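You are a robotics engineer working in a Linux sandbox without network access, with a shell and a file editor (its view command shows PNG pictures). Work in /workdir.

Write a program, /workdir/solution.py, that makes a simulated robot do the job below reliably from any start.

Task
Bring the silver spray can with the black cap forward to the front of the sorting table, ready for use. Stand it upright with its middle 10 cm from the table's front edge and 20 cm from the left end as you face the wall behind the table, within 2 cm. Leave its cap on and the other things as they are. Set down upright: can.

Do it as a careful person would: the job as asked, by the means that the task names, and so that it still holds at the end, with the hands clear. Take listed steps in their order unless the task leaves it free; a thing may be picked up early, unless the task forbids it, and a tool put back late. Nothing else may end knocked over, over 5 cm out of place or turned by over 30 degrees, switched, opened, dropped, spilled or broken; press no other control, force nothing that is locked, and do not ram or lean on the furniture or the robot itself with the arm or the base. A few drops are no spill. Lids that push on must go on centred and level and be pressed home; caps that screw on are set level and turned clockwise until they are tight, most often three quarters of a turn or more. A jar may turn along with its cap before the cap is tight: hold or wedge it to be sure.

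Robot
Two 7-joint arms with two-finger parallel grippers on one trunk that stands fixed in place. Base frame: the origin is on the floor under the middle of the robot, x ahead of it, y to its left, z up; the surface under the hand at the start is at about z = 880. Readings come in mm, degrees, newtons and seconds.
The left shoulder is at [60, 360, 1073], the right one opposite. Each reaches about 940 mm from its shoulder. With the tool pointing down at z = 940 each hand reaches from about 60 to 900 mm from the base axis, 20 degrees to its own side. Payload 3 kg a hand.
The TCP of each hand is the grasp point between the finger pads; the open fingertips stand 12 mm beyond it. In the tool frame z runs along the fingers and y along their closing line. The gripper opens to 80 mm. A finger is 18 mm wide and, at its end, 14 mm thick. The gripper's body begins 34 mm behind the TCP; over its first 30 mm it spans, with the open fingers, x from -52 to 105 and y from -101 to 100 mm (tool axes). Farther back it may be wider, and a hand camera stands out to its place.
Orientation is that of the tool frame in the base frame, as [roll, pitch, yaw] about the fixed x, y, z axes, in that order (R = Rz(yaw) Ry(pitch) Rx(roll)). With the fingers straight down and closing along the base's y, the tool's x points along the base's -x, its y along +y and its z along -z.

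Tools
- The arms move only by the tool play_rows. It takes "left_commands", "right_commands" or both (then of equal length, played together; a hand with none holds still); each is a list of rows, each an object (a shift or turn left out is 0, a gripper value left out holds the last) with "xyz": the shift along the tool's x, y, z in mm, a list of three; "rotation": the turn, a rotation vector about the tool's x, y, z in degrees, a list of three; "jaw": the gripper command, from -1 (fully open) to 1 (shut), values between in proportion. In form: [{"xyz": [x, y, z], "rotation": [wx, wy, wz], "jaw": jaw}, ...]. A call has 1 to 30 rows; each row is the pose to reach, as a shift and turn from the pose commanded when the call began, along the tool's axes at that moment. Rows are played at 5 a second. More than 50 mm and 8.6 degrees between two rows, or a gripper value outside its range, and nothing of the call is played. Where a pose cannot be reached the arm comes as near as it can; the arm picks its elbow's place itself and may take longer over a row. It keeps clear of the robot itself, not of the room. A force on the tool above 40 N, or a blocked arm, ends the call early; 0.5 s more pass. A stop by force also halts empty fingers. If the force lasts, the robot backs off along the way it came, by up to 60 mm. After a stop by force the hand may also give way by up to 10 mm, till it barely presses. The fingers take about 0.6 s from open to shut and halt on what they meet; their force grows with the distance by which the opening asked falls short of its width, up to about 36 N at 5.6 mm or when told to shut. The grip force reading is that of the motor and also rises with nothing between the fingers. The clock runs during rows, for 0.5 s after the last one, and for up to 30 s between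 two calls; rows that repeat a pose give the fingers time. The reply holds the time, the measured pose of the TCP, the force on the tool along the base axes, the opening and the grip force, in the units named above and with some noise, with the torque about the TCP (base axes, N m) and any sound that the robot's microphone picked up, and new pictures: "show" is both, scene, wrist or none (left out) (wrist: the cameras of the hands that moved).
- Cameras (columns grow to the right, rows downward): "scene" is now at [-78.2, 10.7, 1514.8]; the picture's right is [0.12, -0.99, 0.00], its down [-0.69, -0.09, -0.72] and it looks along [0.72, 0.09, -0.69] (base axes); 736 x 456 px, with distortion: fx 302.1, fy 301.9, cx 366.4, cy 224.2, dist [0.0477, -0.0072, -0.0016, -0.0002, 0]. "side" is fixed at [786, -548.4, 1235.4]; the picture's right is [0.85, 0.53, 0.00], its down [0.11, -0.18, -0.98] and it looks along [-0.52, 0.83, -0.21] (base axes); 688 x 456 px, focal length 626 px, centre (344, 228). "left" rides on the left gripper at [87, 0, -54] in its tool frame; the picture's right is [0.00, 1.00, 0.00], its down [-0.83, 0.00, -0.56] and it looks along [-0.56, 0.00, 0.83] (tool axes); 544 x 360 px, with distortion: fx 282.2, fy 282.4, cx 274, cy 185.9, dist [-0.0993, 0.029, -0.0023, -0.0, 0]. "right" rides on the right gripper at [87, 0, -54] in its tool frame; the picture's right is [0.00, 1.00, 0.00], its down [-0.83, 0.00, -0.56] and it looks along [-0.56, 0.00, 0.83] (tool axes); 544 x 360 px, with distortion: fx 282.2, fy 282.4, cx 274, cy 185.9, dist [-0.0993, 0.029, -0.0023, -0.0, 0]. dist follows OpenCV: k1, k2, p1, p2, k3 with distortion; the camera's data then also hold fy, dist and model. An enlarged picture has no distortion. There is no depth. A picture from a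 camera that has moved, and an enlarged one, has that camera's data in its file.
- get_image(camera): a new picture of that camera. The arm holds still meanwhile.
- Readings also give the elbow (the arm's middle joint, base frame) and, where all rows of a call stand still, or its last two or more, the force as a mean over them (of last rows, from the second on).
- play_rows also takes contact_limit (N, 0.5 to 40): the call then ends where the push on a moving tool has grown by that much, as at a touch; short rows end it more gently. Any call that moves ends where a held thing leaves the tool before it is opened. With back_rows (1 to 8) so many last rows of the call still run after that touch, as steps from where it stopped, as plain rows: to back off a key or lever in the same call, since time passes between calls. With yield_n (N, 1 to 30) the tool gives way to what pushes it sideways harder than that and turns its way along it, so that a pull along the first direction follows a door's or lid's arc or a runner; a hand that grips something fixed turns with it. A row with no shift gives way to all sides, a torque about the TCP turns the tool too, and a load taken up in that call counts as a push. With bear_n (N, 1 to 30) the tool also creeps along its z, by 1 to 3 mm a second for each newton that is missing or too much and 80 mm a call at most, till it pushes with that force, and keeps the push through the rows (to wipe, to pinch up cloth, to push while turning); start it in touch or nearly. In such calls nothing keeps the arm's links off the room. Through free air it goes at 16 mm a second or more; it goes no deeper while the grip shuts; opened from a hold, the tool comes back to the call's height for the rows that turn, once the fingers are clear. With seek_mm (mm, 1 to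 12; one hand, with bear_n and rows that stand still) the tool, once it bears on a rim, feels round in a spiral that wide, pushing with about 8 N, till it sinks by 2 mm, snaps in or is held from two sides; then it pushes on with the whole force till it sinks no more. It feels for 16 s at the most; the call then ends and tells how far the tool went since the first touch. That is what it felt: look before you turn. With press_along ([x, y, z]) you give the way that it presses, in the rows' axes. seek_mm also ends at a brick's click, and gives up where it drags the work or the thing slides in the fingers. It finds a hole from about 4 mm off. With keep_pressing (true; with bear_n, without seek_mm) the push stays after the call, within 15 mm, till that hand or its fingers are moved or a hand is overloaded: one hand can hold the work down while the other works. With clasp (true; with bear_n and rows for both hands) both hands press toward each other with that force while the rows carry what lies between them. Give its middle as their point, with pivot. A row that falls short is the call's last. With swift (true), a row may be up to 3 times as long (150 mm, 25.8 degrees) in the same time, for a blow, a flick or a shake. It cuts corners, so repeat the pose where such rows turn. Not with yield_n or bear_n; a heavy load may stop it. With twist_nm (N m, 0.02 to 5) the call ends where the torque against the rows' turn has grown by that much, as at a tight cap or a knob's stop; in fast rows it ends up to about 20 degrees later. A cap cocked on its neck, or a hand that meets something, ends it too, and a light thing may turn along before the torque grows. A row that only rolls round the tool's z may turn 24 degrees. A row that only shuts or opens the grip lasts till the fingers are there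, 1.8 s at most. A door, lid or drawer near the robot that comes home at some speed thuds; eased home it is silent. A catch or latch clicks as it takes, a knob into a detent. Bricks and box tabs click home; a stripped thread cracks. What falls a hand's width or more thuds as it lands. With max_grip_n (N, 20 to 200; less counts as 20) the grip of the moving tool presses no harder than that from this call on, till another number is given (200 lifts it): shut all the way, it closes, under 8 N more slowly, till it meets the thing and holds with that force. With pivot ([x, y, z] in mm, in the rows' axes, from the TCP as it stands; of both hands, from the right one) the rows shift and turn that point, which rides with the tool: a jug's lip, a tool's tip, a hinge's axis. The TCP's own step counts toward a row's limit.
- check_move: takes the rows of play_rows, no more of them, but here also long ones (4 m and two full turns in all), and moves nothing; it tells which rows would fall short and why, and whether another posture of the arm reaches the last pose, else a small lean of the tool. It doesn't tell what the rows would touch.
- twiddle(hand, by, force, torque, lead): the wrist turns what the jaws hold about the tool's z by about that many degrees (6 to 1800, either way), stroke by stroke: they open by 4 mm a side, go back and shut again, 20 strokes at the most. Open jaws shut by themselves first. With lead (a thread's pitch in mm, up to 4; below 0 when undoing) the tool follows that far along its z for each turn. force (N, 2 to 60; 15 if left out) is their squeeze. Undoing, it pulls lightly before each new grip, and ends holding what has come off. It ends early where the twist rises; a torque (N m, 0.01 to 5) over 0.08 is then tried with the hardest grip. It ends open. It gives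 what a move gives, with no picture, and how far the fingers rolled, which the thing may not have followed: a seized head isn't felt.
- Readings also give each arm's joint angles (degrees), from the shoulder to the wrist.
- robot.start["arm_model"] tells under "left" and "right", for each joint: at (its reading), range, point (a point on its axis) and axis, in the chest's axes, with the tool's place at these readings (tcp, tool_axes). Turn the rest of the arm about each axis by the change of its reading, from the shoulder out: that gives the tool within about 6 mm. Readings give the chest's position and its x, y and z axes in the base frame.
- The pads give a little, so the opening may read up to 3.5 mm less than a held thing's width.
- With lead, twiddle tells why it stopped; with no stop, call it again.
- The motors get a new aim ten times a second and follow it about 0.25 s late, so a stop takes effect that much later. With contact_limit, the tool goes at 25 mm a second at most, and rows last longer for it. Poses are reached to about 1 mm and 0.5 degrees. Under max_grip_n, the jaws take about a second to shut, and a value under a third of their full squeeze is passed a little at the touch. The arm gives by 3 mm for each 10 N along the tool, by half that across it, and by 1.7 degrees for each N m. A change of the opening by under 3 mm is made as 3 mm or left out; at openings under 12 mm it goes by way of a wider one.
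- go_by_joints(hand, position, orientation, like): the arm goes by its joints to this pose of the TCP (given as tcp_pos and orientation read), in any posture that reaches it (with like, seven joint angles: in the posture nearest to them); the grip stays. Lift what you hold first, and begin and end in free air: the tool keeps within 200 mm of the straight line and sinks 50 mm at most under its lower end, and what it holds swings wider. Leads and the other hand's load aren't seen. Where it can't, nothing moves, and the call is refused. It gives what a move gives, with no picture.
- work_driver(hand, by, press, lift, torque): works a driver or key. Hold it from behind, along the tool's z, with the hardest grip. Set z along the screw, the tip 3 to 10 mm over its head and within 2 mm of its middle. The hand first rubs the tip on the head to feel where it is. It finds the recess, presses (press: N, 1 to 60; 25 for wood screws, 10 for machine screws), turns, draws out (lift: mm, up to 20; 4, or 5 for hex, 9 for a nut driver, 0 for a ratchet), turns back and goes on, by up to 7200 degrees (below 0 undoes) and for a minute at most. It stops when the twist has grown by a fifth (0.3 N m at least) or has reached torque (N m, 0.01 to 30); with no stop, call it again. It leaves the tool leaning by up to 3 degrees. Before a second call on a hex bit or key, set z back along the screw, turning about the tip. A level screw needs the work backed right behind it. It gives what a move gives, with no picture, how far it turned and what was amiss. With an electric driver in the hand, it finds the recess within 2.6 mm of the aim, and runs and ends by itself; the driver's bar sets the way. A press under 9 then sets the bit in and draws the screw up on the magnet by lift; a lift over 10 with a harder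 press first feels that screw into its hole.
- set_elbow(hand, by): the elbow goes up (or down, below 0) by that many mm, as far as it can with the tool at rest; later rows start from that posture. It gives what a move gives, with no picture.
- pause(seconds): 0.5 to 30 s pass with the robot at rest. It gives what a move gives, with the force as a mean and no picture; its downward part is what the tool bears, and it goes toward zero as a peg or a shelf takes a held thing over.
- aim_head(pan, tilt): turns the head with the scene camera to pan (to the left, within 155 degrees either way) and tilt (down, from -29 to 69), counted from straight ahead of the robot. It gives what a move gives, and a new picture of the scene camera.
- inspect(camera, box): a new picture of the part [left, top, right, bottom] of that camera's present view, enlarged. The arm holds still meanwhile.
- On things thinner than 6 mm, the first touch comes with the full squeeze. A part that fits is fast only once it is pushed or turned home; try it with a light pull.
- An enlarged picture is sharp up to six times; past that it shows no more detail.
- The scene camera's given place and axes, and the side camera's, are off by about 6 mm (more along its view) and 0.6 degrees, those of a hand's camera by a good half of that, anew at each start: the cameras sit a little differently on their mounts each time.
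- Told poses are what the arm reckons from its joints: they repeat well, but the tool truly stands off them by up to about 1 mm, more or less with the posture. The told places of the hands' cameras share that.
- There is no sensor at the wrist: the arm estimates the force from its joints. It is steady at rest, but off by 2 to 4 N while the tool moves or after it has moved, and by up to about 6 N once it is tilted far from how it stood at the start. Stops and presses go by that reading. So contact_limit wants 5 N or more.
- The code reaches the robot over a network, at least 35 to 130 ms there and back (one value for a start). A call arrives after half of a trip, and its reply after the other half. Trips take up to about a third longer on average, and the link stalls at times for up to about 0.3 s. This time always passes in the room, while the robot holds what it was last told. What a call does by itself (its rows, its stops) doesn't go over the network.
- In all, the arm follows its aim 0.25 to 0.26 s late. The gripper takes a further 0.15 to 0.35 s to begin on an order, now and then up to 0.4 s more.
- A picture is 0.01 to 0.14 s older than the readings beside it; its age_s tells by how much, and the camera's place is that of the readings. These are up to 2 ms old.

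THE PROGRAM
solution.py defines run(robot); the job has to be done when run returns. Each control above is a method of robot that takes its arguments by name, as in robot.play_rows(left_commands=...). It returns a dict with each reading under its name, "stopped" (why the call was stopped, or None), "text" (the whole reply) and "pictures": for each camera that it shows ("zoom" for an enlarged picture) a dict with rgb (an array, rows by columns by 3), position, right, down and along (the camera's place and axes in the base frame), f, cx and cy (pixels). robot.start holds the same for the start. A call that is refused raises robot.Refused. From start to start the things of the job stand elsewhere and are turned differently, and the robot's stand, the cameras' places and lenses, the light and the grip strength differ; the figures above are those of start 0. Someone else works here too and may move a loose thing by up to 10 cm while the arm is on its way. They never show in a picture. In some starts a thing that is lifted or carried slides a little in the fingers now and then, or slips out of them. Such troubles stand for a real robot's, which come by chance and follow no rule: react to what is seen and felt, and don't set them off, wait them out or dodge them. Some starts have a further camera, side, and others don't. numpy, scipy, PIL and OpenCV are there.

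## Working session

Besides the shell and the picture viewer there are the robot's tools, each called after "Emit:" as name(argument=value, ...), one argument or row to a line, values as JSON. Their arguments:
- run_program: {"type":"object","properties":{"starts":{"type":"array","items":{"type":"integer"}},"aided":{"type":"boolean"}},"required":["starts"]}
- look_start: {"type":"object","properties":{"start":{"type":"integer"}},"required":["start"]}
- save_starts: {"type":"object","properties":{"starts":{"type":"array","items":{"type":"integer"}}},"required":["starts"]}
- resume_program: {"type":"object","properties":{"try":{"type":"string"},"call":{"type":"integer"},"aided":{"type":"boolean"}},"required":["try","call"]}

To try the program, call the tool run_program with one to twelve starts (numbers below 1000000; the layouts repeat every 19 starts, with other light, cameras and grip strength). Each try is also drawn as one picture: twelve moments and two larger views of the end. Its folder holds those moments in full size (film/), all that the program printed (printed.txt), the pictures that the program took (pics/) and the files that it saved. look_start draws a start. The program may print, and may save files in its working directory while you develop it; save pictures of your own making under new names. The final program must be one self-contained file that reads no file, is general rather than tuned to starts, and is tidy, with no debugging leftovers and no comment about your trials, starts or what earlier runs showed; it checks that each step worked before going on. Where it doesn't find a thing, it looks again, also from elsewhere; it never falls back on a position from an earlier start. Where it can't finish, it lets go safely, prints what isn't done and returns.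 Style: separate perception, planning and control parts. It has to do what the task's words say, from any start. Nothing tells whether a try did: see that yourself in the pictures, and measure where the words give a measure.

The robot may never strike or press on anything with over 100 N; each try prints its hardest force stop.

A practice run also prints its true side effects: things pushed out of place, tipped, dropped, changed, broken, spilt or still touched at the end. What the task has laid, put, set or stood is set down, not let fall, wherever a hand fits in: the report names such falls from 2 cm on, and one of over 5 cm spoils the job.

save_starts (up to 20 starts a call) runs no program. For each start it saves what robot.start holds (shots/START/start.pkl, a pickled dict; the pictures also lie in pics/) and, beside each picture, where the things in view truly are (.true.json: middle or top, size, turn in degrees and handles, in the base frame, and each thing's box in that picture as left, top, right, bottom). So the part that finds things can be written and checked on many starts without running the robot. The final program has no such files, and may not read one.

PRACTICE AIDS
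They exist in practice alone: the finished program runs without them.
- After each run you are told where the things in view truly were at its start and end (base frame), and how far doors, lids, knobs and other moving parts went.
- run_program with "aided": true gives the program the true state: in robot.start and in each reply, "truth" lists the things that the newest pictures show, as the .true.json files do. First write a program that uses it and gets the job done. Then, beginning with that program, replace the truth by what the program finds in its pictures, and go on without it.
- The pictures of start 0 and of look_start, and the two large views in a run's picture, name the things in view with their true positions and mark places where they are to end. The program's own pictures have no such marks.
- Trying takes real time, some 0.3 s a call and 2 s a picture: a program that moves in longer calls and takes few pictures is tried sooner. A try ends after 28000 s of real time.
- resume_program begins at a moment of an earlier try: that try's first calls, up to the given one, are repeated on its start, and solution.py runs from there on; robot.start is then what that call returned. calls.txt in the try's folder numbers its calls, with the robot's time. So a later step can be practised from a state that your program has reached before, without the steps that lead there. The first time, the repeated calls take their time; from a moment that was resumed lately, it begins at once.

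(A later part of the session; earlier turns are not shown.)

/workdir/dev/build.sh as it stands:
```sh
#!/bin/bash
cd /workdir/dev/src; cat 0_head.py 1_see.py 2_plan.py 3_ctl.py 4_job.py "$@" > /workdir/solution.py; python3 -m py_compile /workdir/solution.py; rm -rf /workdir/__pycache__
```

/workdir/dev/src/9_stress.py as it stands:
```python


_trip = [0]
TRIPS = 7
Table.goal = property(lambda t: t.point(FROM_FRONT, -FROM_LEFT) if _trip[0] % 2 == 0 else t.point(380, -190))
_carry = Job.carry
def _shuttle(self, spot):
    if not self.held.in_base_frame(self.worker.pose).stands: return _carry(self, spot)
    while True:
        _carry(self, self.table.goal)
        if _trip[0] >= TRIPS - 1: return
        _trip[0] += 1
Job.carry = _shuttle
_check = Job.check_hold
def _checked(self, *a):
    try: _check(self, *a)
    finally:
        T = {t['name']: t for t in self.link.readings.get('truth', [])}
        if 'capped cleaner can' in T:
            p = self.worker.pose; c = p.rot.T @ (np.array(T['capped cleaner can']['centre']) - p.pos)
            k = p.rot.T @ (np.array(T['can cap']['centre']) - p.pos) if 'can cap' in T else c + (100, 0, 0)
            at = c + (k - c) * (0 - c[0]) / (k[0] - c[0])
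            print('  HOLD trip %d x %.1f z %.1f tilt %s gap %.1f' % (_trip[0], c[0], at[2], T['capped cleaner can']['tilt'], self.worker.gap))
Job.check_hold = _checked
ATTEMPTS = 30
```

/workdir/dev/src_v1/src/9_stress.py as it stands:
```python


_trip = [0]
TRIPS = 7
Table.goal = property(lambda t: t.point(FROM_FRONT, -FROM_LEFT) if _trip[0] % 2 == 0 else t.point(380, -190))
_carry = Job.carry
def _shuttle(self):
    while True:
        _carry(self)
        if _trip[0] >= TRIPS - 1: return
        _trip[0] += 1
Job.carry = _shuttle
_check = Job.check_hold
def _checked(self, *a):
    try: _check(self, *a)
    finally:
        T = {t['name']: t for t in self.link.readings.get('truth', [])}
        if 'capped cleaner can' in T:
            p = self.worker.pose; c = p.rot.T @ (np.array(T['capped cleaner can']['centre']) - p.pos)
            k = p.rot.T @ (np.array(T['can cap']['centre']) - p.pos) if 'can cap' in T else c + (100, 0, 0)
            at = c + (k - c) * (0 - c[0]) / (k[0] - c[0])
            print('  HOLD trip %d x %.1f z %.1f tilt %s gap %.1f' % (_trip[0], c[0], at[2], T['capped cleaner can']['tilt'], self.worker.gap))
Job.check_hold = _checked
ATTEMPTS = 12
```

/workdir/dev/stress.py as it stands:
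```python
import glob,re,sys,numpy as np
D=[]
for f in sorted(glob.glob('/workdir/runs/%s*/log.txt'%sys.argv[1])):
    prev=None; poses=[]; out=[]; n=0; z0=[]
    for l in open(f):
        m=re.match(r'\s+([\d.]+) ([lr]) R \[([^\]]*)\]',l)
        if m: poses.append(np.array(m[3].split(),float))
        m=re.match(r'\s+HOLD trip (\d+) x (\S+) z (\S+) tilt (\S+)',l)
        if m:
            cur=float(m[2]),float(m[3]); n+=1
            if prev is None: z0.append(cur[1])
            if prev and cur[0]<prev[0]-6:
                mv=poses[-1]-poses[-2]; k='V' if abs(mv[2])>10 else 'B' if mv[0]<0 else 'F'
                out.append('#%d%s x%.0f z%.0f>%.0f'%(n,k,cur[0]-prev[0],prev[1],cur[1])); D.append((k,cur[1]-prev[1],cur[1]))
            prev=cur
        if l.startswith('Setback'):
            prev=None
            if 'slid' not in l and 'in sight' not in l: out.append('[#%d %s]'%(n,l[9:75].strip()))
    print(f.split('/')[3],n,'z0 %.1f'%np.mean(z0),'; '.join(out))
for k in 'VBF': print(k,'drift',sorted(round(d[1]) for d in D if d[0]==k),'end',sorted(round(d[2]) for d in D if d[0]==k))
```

```bash
cd /workdir/dev; ./build.sh 9_dbg.py 9_stress.py
```

```text
(no output)
```

Emit:
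run_program(
  starts=[123456,5020,851909,184202,740808,5013,3009,101,5008,5001,5003,5018],
  aided=true,
)

```text
start 123456: the program ran to its end; ended at 315 s after 285 calls; force stops 0; side effects: none; picture: runs/024_start123456/film.png
truly, at the start (base frame, mm): capped cleaner can middle [706.0, -165.0, 962.0], turned 139.0 degrees; can cap middle [706.0, -165.0, 1063.0], turned 139.0 degrees; tied video cable middle [420.0, -304.0, 889.0], turned -100.0 degrees; laptop battery middle [410.0, -500.0, 890.0], turned -75.0 degrees; parts bin middle [730.0, -380.0, 950.0], turned -90.0 degrees
truly, at the end (base frame, mm): capped cleaner can middle [381.0, -8.0, 962.0], turned 114.0 degrees; laptop battery middle [410.0, -500.0, 890.0], turned -75.0 degrees; tied video cable middle [420.0, -304.0, 889.0], turned -100.0 degrees
Setback: the can has slid in the fingers.
Setback: the can has slid in the fingers.
Setback: the can has slid in the fingers.
Done: the can stands 7 mm from its place, with its cap on.
END [385.9  -4.8 880. ] (array([381.,  -8., 962.]), 0)

start 5020: the program ran to its end; ended at 407 s after 386 calls; force stops 0; side effects: none; picture: runs/024_start5020/film.png
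truly, at the start (base frame, mm): capped cleaner can middle [815.0, 74.0, 962.0], turned -18.0 degrees; sorting table top [610.0, -500.0, 880.0], turned 180.0 degrees; tied video cable middle [420.0, -260.0, 889.0], turned -100.0 degrees; can cap middle [815.0, 74.0, 1063.0], turned -18.0 degrees; parts bin middle [730.0, -380.0, 950.0], turned -90.0 degrees; laptop battery middle [410.0, -500.0, 890.0], turned -75.0 degrees
truly, at the end (base frame, mm): capped cleaner can middle [390.0, -2.0, 962.0], turned -15.0 degrees; sorting table top [610.0, -500.0, 880.0], turned 180.0 degrees; laptop battery middle [410.0, -500.0, 890.0], turned -75.0 degrees; tied video cable middle [420.0, -260.0, 889.0], turned -100.0 degrees
Setback: the can has slid in the fingers.
Setback: the can has slid in the fingers.
Setback: the can has slid in the fingers.
Setback: stopped in row 4 (left hand): the held thing left the tool; the commanded pose is now the measured one.
Setback: the can has slid in the fingers.
Setback: the can has slid in the fingers.
Setback: the can has slid in the fingers.
Done: the can stands 3 mm from its place, with its cap on.
END [388.1  -2.4 880. ] (array([390.,  -2., 962.]), 0)

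start 851909: the program ran to its end; ended at 330 s after 315 calls; force stops 0; side effects: none; picture: runs/024_start851909/film.png
truly, at the start (base frame, mm): capped cleaner can middle [927.0, -21.0, 962.0], turned -168.0 degrees; sorting table top [660.0, -500.0, 880.0], turned 180.0 degrees; tied video cable middle [470.0, -130.0, 889.0], turned -100.0 degrees; parts bin middle [780.0, -380.0, 950.0], turned -90.0 degrees; laptop battery middle [460.0, -500.0, 890.0], turned -75.0 degrees
truly, at the end (base frame, mm): capped cleaner can middle [711.0, 8.0, 962.0], turned -172.0 degrees; sorting table top [660.0, -500.0, 880.0], turned 180.0 degrees; laptop battery middle [460.0, -500.0, 890.0], turned -75.0 degrees
Setback: the can has slid in the fingers.
Setback: the can has slid in the fingers.
Setback: the can has slid in the fingers.
Setback: stopped in row 5 (right hand): the held thing left the tool; the commanded pose is now the measured one.
Setback: the can has slid in the fingers.
Setback: the can has slid in the fingers.
Done: the can stands 7 mm from its place, with its cap on.
END [716.9   9.1 880. ] (array([711.,   8., 962.]), 0)

start 184202: the program ran to its end; ended at 403 s after 362 calls; force stops 0; side effects: none; picture: runs/024_start184202/film.png
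truly, at the start (base frame, mm): capped cleaner can middle [876.0, -48.0, 962.0], turned -77.0 degrees; sorting table top [610.0, -500.0, 880.0], turned 180.0 degrees; parts bin middle [730.0, -380.0, 950.0], turned -90.0 degrees; tied video cable middle [420.0, -302.0, 889.0], turned -100.0 degrees; can cap middle [876.0, -48.0, 1063.0], turned -77.0 degrees; laptop battery middle [410.0, -500.0, 890.0], turned -75.0 degrees
truly, at the end (base frame, mm): capped cleaner can middle [392.0, 0.0, 962.0], turned -76.0 degrees; sorting table top [610.0, -500.0, 880.0], turned 180.0 degrees; laptop battery middle [410.0, -500.0, 890.0], turned -75.0 degrees; tied video cable middle [420.0, -302.0, 889.0], turned -100.0 degrees
Setback: the can has slid in the fingers.
Setback: stopped in row 5 (left hand): the held thing left the tool; the commanded pose is now the measured one.
Setback: the can has slid in the fingers.
Setback: the can has slid in the fingers.
Setback: the can has slid in the fingers.
Setback: the can has slid in the fingers.
Done: the can stands 3 mm from its place, with its cap on.
END [389.   -0.9 880. ] (array([392.,   0., 962.]), 0)

start 740808: the program ran to its end; ended at 362 s after 335 calls; force stops 0; side effects: none; picture: runs/024_start740808/film.png
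truly, at the start (base frame, mm): capped cleaner can middle [591.0, -211.0, 962.0], turned -146.0 degrees; sorting table top [660.0, -550.0, 880.0], turned -180.0 degrees; can cap middle [591.0, -211.0, 1063.0], turned -146.0 degrees; tied video cable middle [392.0, -270.0, 889.0], turned -100.0 degrees; laptop battery middle [460.0, -550.0, 890.0], turned -75.0 degrees; parts bin middle [780.0, -430.0, 950.0], turned -90.0 degrees
truly, at the end (base frame, mm): capped cleaner can middle [441.0, -51.0, 962.0], turned -146.0 degrees; sorting table top [660.0, -550.0, 880.0], turned -180.0 degrees; laptop battery middle [460.0, -550.0, 890.0], turned -75.0 degrees; tied video cable middle [392.0, -270.0, 889.0], turned -100.0 degrees
Setback: the can has slid in the fingers.
Setback: the can has slid in the fingers.
Setback: the can has slid in the fingers.
Setback: the can has slid in the fingers.
Setback: the can has slid in the fingers.
Done: the can stands 6 mm from its place, with its cap on.
END [437.7 -51.  880. ] (array([441., -51., 962.]), 0)

start 5013: the program ran to its end; ended at 442 s after 412 calls; force stops 0; side effects: none; picture: runs/024_start5013/film.png
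truly, at the start (base frame, mm): capped cleaner can middle [876.0, -48.0, 962.0], turned -77.0 degrees; sorting table top [610.0, -500.0, 880.0], turned 180.0 degrees; parts bin middle [730.0, -380.0, 950.0], turned -90.0 degrees; tied video cable middle [420.0, -302.0, 889.0], turned -100.0 degrees; can cap middle [876.0, -48.0, 1063.0], turned -77.0 degrees; laptop battery middle [410.0, -500.0, 890.0], turned -75.0 degrees
truly, at the end (base frame, mm): capped cleaner can middle [390.0, -2.0, 962.0], turned -80.0 degrees; sorting table top [610.0, -500.0, 880.0], turned 180.0 degrees; laptop battery middle [410.0, -500.0, 890.0], turned -75.0 degrees; tied video cable middle [420.0, -302.0, 889.0], turned -100.0 degrees
Setback: the can has slid in the fingers.
Setback: the can has slid in the fingers.
Setback: the can has slid in the fingers.
Setback: the can has slid in the fingers.
Setback: the can has slid in the fingers.
Setback: the can has slid in the fingers.
Setback: the can has slid in the fingers.
Setback: the can has slid in the fingers.
Done: the can stands 4 mm from its place, with its cap on.
END [387.3  -1.7 880. ] (array([390.,  -2., 962.]), 0)

start 3009: the program ran to its end; ended at 109 s after 95 calls; force stops 0; side effects: none; picture: runs/024_start3009/film.png
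truly, at the start (base frame, mm): capped cleaner can middle [490.0, 38.0, 962.0], turned 135.0 degrees; sorting table top [610.0, -550.0, 880.0], turned 180.0 degrees; can cap middle [490.0, 38.0, 1063.0], turned 135.0 degrees; tied video cable middle [420.0, -240.0, 889.0], turned -100.0 degrees; parts bin middle [730.0, -430.0, 950.0], turned -90.0 degrees
truly, at the end (base frame, mm): capped cleaner can middle [671.0, -41.0, 962.0], turned 131.0 degrees; sorting table top [610.0, -550.0, 880.0], turned 180.0 degrees; laptop battery middle [410.0, -550.0, 890.0], turned -75.0 degrees
Setback: the can has slid in the fingers.
Setback: the can has slid in the fingers.
Done: the can stands 2 mm from its place, with its cap on.
END [670.7 -38.1 880. ] (array([671., -41., 962.]), 0)

start 101: the program ran to its end; ended at 332 s after 320 calls; force stops 0; side effects: none; picture: runs/024_start101/film.png
truly, at the start (base frame, mm): capped cleaner can middle [927.0, -21.0, 962.0], turned -168.0 degrees; tied video cable middle [470.0, -130.0, 889.0], turned -100.0 degrees; laptop battery middle [460.0, -500.0, 890.0], turned -75.0 degrees; can cap middle [927.0, -21.0, 1063.0], turned -168.0 degrees; parts bin middle [780.0, -380.0, 950.0], turned -90.0 degrees
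truly, at the end (base frame, mm): capped cleaner can middle [441.0, 1.0, 962.0], turned -169.0 degrees; laptop battery middle [460.0, -500.0, 890.0], turned -75.0 degrees
Setback: the can has slid in the fingers.
Setback: the can has slid in the fingers.
Setback: the can has slid in the fingers.
Setback: the can has slid in the fingers.
Done: the can stands 2 mm from its place, with its cap on.
END [440.5  -2.  880. ] (array([441.,   1., 962.]), 0)

start 5008: the program ran to its end; ended at 623 s after 568 calls; force stops 0; side effects: none; picture: runs/024_start5008/film.png
truly, at the start (base frame, mm): capped cleaner can middle [703.0, -58.0, 962.0], turned 23.0 degrees; sorting table top [610.0, -450.0, 880.0], turned 180.0 degrees; can cap middle [703.0, -58.0, 1063.0], turned 23.0 degrees; tied video cable middle [420.0, -107.0, 889.0], turned -100.0 degrees; parts bin middle [730.0, -330.0, 950.0], turned -90.0 degrees; laptop battery middle [410.0, -450.0, 890.0], turned -75.0 degrees
truly, at the end (base frame, mm): capped cleaner can middle [387.0, 46.0, 962.0], turned -124.0 degrees; sorting table top [610.0, -450.0, 880.0], turned 180.0 degrees; laptop battery middle [410.0, -450.0, 890.0], turned -75.0 degrees
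Setback: the can has slid in the fingers.
Setback: the can has slid in the fingers.
Setback: the can has slid in the fingers.
Setback: the can has slid in the fingers.
Setback: the can has slid in the fingers.
Setback: the can has slid in the fingers.
Setback: the can has slid in the fingers.
Setback: the can has slid in the fingers.
Setback: the can has slid in the fingers.
Setback: the can has slid in the fingers.
Setback: the can has slid in the fingers.
Setback: the can has slid in the fingers.
Setback: the can has slid in the fingers.
Setback: the can has slid in the fingers.
Done: the can stands 3 mm from its place, with its cap on.
END [385.6  47.6 880. ] (array([387.,  46., 962.]), 0)

start 5001: the program ran to its end; ended at 395 s after 368 calls; force stops 0; side effects: none; picture: runs/024_start5001/film.png
truly, at the start (base frame, mm): capped cleaner can middle [815.0, 74.0, 962.0], turned -18.0 degrees; sorting table top [610.0, -500.0, 880.0], turned 180.0 degrees; parts bin middle [730.0, -380.0, 950.0], turned -90.0 degrees; tied video cable middle [420.0, -260.0, 889.0], turned -100.0 degrees; laptop battery middle [410.0, -500.0, 890.0], turned -75.0 degrees; can cap middle [815.0, 74.0, 1063.0], turned -18.0 degrees
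truly, at the end (base frame, mm): capped cleaner can middle [387.0, -5.0, 962.0], turned -9.0 degrees; sorting table top [610.0, -500.0, 880.0], turned 180.0 degrees; laptop battery middle [410.0, -500.0, 890.0], turned -75.0 degrees; tied video cable middle [420.0, -260.0, 889.0], turned -100.0 degrees
Setback: the can has slid in the fingers.
Setback: the can has slid in the fingers.
Setback: the can has slid in the fingers.
Setback: the can has slid in the fingers.
Setback: the can has slid in the fingers.
Setback: the can has slid in the fingers.
Done: the can stands 1 mm from its place, with its cap on.
END [387.3  -2.  880. ] (array([387.,  -5., 962.]), 0)

start 5003: the program ran to its end; ended at 229 s after 226 calls; force stops 0; side effects: none; picture: runs/024_start5003/film.png
truly, at the start (base frame, mm): capped cleaner can middle [927.0, -21.0, 962.0], turned -168.0 degrees; tied video cable middle [470.0, -130.0, 889.0], turned -100.0 degrees; laptop battery middle [460.0, -500.0, 890.0], turned -75.0 degrees; parts bin middle [780.0, -380.0, 950.0], turned -90.0 degrees; can cap middle [927.0, -21.0, 1063.0], turned -168.0 degrees
truly, at the end (base frame, mm): capped cleaner can middle [438.0, -1.0, 962.0], turned -168.0 degrees; laptop battery middle [460.0, -500.0, 890.0], turned -75.0 degrees
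Done: the can stands 2 mm from its place, with its cap on.
END [437.6  -1.7 880. ] (array([438.,  -1., 962.]), 0)

start 5018: the program ran to its end; ended at 234 s after 223 calls; force stops 0; side effects: none; picture: runs/024_start5018/film.png
truly, at the start (base frame, mm): capped cleaner can middle [799.0, -159.0, 962.0], turned -113.0 degrees; tied video cable middle [370.0, -298.0, 889.0], turned -100.0 degrees; parts bin middle [680.0, -380.0, 950.0], turned -90.0 degrees; can cap middle [799.0, -159.0, 1063.0], turned -113.0 degrees; laptop battery middle [360.0, -500.0, 890.0], turned -75.0 degrees
truly, at the end (base frame, mm): capped cleaner can middle [339.0, -1.0, 962.0], turned -168.0 degrees; laptop battery middle [360.0, -500.0, 890.0], turned -75.0 degrees; tied video cable middle [370.0, -298.0, 889.0], turned -100.0 degrees
Done: the can stands 1 mm from its place, with its cap on.
END [338.1  -1.  880. ] (array([339.,  -1., 962.]), 0)
```

```bash
cd /workdir/dev; cp final_v1.py ../solution.py; python3 stress.py 024
```

```text
024_start101 101 z0 -0.2 #5B x-29 z-0>7; #56F x-28 z0>-2; #74V x-34 z-0>-0; #76V x-17 z-1>-0
024_start123456 94 z0 0.8 #3B x-28 z1>5; #45F x-31 z2>-0; #47V x-21 z1>1
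024_start184202 104 z0 -0.4 #3B x-28 z-1>6; [#7 stopped in row 5 (left hand): the held thing left the tool; the co]; #14B x-28 z-0>4; #16V x-26 z-1>1; #23B x-30 z1>11; #32F x-33 z-0>-2
024_start3009 21 z0 -1.2 #2V x-22 z-2>-2; #21F x-27 z-1>0
024_start5001 104 z0 -0.6 #3B x-27 z0>2; #13B x-28 z-1>5; #17B x-27 z-1>2; #51F x-29 z-1>22; #71B x-30 z-0>9; #92B x-32 z0>4
024_start5003 92 z0 0.2 
024_start5008 117 z0 0.7 #5B x-28 z0>1; #7V x-29 z0>0; #60B x-32 z2>2; #64B x-28 z-0>2; #67B x-25 z1>2; #69V x-28 z1>-0; #72B x-26 z1>2; #77B x-27 z1>-1; #95B x-33 z1>-3; #97V x-14 z0>0; #99V x-23 z0>1; #101V x-24 z2>1; #103V x-27 z1>0; #110B x-27 z1>1
024_start5013 110 z0 -0.0 #6B x-28 z1>12; #8V x-18 z0>1; #10V x-15 z-0>0; #12V x-17 z-1>-0; #18B x-28 z-0>8; #20V x-16 z-0>-0; #53B x-28 z1>5; #55V x-28 z0>-0
024_start5018 92 z0 0.4 
024_start5020 107 z0 -0.4 #5B x-27 z0>6; #11B x-28 z-1>10; #45B x-29 z-1>8; [#65 stopped in row 4 (left hand): the held thing left the tool; the co]; #68B x-28 z-1>10; #70V x-23 z-1>-0; #90F x-28 z-0>-1
024_start740808 95 z0 -0.8 #6B x-26 z-1>3; #28B x-32 z0>18; #34B x-27 z-0>7; #36V x-28 z-1>-2; #51F x-31 z-2>-2
024_start851909 89 z0 0.8 #2V x-27 z1>3; #4V x-28 z-1>2; #8B x-29 z1>9; [#16 stopped in row 5 (right hand): the held thing left the tool; the c]; #41V x-35 z1>3; #89F x-28 z2>-2
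V drift [-1, -1, -1, 0, 0, 0, 0, 0, 0, 0, 0, 0, 0, 0, 1, 1, 1, 2, 2, 2, 2] end [-2, -2, 0, 0, 0, 0, 0, 0, 0, 0, 0, 0, 0, 1, 1, 1, 1, 1, 2, 3, 3]
B drift [-4, -2, 0, 0, 0, 1, 1, 2, 2, 3, 3, 4, 4, 4, 4, 6, 6, 6, 7, 7, 8, 8, 9, 9, 10, 10, 11, 11, 18] end [-3, -1, 1, 1, 2, 2, 2, 2, 2, 2, 3, 4, 4, 5, 5, 5, 6, 6, 7, 7, 8, 8, 9, 9, 10, 10, 11, 12, 18]
F drift [-3, -2, -2, -2, -1, 0, 2, 22] end [-2, -2, -2, -2, -1, 0, 0, 22]
```

```bash
cd /workdir/runs; cmp ../solution.py ../dev/final_v1.py && echo "solution.py = v1"; grep -c 'truetilt 90' 024_*/log.txt | tr '\n' ' '; echo; for s in 184202 5020 851909; do echo == $s; grep -B2 -A6 -m1 'Setback.*left the tool' 024_start$s/log.txt | cut -c1-150; done; echo == 5001; grep -B2 -A7 'HOLD.* z 2[0-9]' 024_start5001/log.txt | cut -c1-150; echo == 740808; grep -B2 -A7 'HOLD.* z 1[78]' 024_start740808/log.txt | cut -c1-150
```

```text
solution.py = v1
024_start101/log.txt:0 024_start123456/log.txt:0 024_start184202/log.txt:0 024_start3009/log.txt:0 024_start5001/log.txt:0 024_start5003/log.txt:0 024_start5008/log.txt:0 024_start5013/log.txt:0 024_start5018/log.txt:0 024_start5020/log.txt:0 024_start740808/log.txt:0 024_start851909/log.txt:0 
== 184202
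  HOLD trip 0 x -27.8 z 0.4 tilt 2 gap 62.6
      68.1 l R [ 761.1  -37.4 1017.9] [  37.   38.   -2.   93. -132.   53.  -33.] [-0.5, -1.0, 0.6] 60.1 0.7 clr 74 stopped in row 5 (left hand): the 
Setback: stopped in row 5 (left hand): the held thing left the tool; the commanded pose is now the measured one.
      69.5 l R [ 761.   -37.4 1017.8] [  37.   38.   -2.   93. -132.   53.  -33.] [0.2, -0.9, 0.2] 79.9 0.1 clr 74   
      71.8 l R [ 671.   -38.4 1014.9] [  42.   28.   -1.  111. -130.   62.  -30.] [-1.7, 0.8, -0.1] 79.9 0.2 clr 72   
      73.6 l R [ 670.9  -38.3 1175. ] [  41.   14.   -1.  108. -123.   51.  -45.] [-1.6, -2.1, 1.5] 79.9 0.0 clr 151   
  find_can [769.3 -40.8 962.5] az 0 tilt 0.0 s 0.00 err [-0.7  0.2  0.5] truetilt 0
  plan_grip ('left', 71, 1, array([  43.,    7.,    1.,  116., -119.,   53.,  -47.]))
  plan_grip ('right', 68, -4, array([  52.,    1.,  -13.,  124., -121.,   53.,  -45.]))
== 5020
  HOLD trip 4 x -27.7 z -0.1 tilt 2 gap 62.9
      225.8 l R [ 587.4    5.3 1021.3] [  29.   15.   17.  131. -132.   70.  -29.] [-3.4, 2.2, -1.5] 59.8 0.0 clr 78 stopped in row 4 (left hand): the
Setback: stopped in row 4 (left hand): the held thing left the tool; the commanded pose is now the measured one.
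      227.4 l R [ 587.8    5.4 1021.4] [  29.   15.   17.  130. -132.   70.  -29.] [-3.3, 2.1, -1.6] 79.7 0.1 clr 78   
      229.6 l R [ 497.3    5.2 1018.1] [  33.    8.   21.  142. -123.   76.  -28.] [-1.9, 1.6, -1.0] 79.7 0.0 clr 76   
      231.4 l R [ 498.1    4.5 1174.8] [  31.  -12.   20.  139. -115.   59.  -44.] [-4.5, 3.3, -0.7] 79.7 0.1 clr 206   
  find_can [611.4   7.  962.5] az 0 tilt 0.0 s 0.00 err [0.4 1.  0.5] truetilt 0
  plan_grip ('left', 71, -4, array([  31.,  -21.,   20.,  145., -116.,   52.,  -42.]))
  plan_grip ('right', 69, 1, array([  12.,  -19.,   41.,  141., -107.,   52.,  -44.]))
== 851909
  HOLD trip 0 x -27.3 z 1.1 tilt 0 gap 63.5
      127.4 r R [ 671.7  -11.4 1016.6] [  66.   26.  -31.  116. -131.   51.  -20.] [-1.8, -4.7, 1.6] 56.3 2.5 clr 78 stopped in row 5 (right hand): th
Setback: stopped in row 5 (right hand): the held thing left the tool; the commanded pose is now the measured one.
      128.7 r R [ 671.7  -11.4 1016.7] [  66.   26.  -31.  116. -131.   51.  -20.] [-1.6, -4.8, -0.1] 80.0 0.1 clr 78   
      130.9 r R [ 582.1  -12.1 1016.3] [  72.   15.  -29.  131. -128.   61.  -22.] [-1.1, -3.2, 0.6] 80.0 0.0 clr 78   
      132.7 r R [ 581.1  -12.6 1174.6] [  71.   -4.  -28.  129. -124.   54.  -44.] [-1.8, -4.0, 2.0] 80.0 0.0 clr 187   
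  find_can [697.8 -11.2 962.5] az 0 tilt 0.0 s 0.00 err [-0.2  0.8  0.5] truetilt 0
  plan_grip ('left', 69, 0, array([  23.,   -5.,   25.,  130., -117.,   56.,  -45.]))
  plan_grip ('right', 71, 0, array([  76.,   -9.,  -30.,  134., -122.,   59.,  -46.]))
== 5001
      202.6 l R [ 414.    -2.4 1024.6] [  34.    1.   32.  149. -112.   80.  -28.] [-1.6, 1.4, 2.5] 61.8 17.5 clr 86   
  fit_held_can ('[398.5   0.  974.4] az 0 tilt 28.0 s 0.63 err [-23.5   4.    6.4] truetilt 13', array([-121.7,   -2.2,  -57.3]), 61.8)
  HOLD trip 3 x -56.8 z 21.6 tilt 13 gap 61.8
Setback: the can has slid in the fingers.
      204.2 l R [ 413.8   -2.9 1024.2] [  34.    2.   32.  149. -112.   81.  -28.] [-1.3, 0.6, 0.4] 61.8 17.8 clr 85 stopped in row 3 (left hand): the
      205.4 l R [ 415.    -2.6 1024.1] [  34.    2.   32.  148. -112.   81.  -28.] [-1.3, 0.5, 0.8] 61.8 17.4 clr 84 stopped in row 3 (left hand): the
      206.5 l R [ 414.2   -1.8 1023.9] [  34.    2.   32.  149. -112.   80.  -28.] [-1.8, 3.0, -1.5] 61.8 17.1 clr 84 stopped in row 3 (left hand): th
      208.1 l R [ 414.    -1.7 1023.9] [  34.    2.   32.  149. -112.   80.  -28.] [-1.0, 0.7, 1.6] 79.8 0.1 clr 84   
      210.3 l R [ 323.6   -2.2 1022. ] [ 41.  -3.  39. 154. -98.  86. -28.] [-0.1, 0.5, 0.4] 79.8 0.1 clr 84   
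      212.1 l R [ 324.7   -2.3 1174.4] [ 43. -29.  32. 152. -91.  68. -51.] [-0.7, 1.2, 0.8] 79.8 0.1 clr 109   
== 740808
      114.6 l R [ 660.5  -41.3 1022.9] [  36.   25.    6.  114. -137.   60.  -28.] [-4.2, -2.0, -3.0] 61.9 21.1 clr 82   
  fit_held_can ('[666.9 -45.1 967.4] az 21 tilt 7.2 s 0.60 err [-10.1   0.9   3.4] truetilt 3', array([-137.4,    4.5,   -5.9]), 61.9)
  HOLD trip 2 x -59.3 z 17.8 tilt 3 gap 61.9
Setback: the can has slid in the fingers.
      117.5 l R [ 644.6  -47.4 1022.3] [  38.   25.    5.  117. -140.   69.  -28.] [-4.4, -2.8, -8.5] 61.5 19.4 clr 55   
      118.8 l R [ 645.5  -47.6 1021.7] [  38.   26.    5.  116. -140.   70.  -27.] [-4.9, -3.9, -7.1] 61.3 19.7 clr 53 stopped in row 3 (left hand): t
      120.0 l R [ 645.3  -48.1 1021.6] [  38.   26.    5.  116. -140.   70.  -28.] [-4.8, -4.5, -7.1] 61.3 19.2 clr 54 stopped in row 3 (left hand): t
      121.2 l R [ 645.2  -47.7 1021.4] [  38.   26.    5.  116. -140.   70.  -28.] [-4.8, -2.6, -6.8] 61.3 19.2 clr 54 stopped in row 3 (left hand): t
      122.8 l R [ 644.8  -47.4 1021.2] [  38.   26.    5.  116. -140.   70.  -28.] [-5.2, -2.3, -6.1] 80.0 0.2 clr 54   
      125.1 l R [ 556.2  -39.5 1009.8] [  42.   19.    8.  130. -134.   78.  -26.] [-2.5, -3.0, -5.0] 80.0 0.0 clr 44   
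```

```bash
cd /workdir/dev; ls -la . src; cat build.sh; wc -l src/*
```

```text
.:
total 176
drwxr-xr-x 4 agent agent  4096 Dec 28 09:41 .
drwxr-xr-x 7 agent agent  4096 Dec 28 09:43 ..
-rwxr-xr-x 1 agent agent   185 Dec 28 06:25 build.sh
-rw-r--r-- 1 agent agent   805 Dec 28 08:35 drift.py
-rw-r--r-- 1 agent agent 48887 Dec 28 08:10 final_v1.py
-rw-r--r-- 1 agent agent  3779 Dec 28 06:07 kin.py
-rw-r--r-- 1 agent agent   639 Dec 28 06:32 lib.py
-rw-r--r-- 1 agent agent   545 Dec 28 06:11 mont.py
drwxr-xr-x 2 agent agent  4096 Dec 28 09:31 src
drwxr-xr-x 3 agent agent  4096 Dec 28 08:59 src_v1
-rw-r--r-- 1 agent agent  1092 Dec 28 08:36 stress.py
-rw-r--r-- 1 agent agent  1618 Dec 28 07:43 summ.py
-rw-r--r-- 1 agent agent   909 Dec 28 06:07 t1.py
-rw-r--r-- 1 agent agent   775 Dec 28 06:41 t10.py
-rw-r--r-- 1 agent agent   722 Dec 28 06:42 t11.py
-rw-r--r-- 1 agent agent   950 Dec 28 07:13 t12.py
-rw-r--r-- 1 agent agent  1111 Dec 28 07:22 t13.py
-rw-r--r-- 1 agent agent   658 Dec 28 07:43 t14.py
-rw-r--r-- 1 agent agent   453 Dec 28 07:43 t15.py
-rw-r--r-- 1 agent agent   818 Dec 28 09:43 t2.py
-rw-r--r-- 1 agent agent   608 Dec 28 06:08 t2h.py
-rw-r--r-- 1 agent agent   570 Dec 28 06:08 t3.py
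-rw-r--r-- 1 agent agent  1342 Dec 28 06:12 t4.py
-rw-r--r-- 1 agent agent  1012 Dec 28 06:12 t5.py
-rw-r--r-- 1 agent agent   372 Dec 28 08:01 t5024.py
-rw-r--r-- 1 agent agent   996 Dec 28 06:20 t6.py
-rw-r--r-- 1 agent agent  1294 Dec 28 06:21 t7.py
-rw-r--r-- 1 agent agent   545 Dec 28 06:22 t8.py
-rw-r--r-- 1 agent agent   707 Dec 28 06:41 t9.py
-rw-r--r-- 1 agent agent   695 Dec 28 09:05 tfalse.py
-rw-r--r-- 1 agent agent   718 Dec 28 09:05 tlie.py
-rw-r--r-- 1 agent agent   569 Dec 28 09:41 tplan_lie.py
-rw-r--r-- 1 agent agent   610 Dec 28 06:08 truth.py

src:
total 96
drwxr-xr-x 2 agent agent  4096 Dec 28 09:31 .
drwxr-xr-x 4 agent agent  4096 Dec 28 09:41 ..
-rw-r--r-- 1 agent agent  4233 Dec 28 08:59 0_head.py
-rw-r--r-- 1 agent agent 15111 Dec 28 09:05 1_see.py
-rw-r--r-- 1 agent agent 17922 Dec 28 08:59 2_plan.py
-rw-r--r-- 1 agent agent  5492 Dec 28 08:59 3_ctl.py
-rw-r--r-- 1 agent agent  9621 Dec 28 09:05 4_job.py
-rw-r--r-- 1 agent agent  2606 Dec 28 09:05 9_dbg.py
-rw-r--r-- 1 agent agent   831 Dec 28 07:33 9_fake.py
-rw-r--r-- 1 agent agent   853 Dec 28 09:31 9_lay.py
-rw-r--r-- 1 agent agent   922 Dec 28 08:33 9_probe.py
-rw-r--r-- 1 agent agent  1052 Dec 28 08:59 9_stress.py
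-rw-r--r-- 1 agent agent   434 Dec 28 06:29 x.py
#!/bin/bash
cd /workdir/dev/src; cat 0_head.py 1_see.py 2_plan.py 3_ctl.py 4_job.py "$@" > /workdir/solution.py; python3 -m py_compile /workdir/solution.py; rm -rf /workdir/__pycache__
  147 src/0_head.py
  313 src/1_see.py
  375 src/2_plan.py
  135 src/3_ctl.py
  209 src/4_job.py
   48 src/9_dbg.py
   23 src/9_fake.py
   23 src/9_lay.py
   20 src/9_probe.py
   25 src/9_stress.py
    7 src/x.py
 1325 total
```

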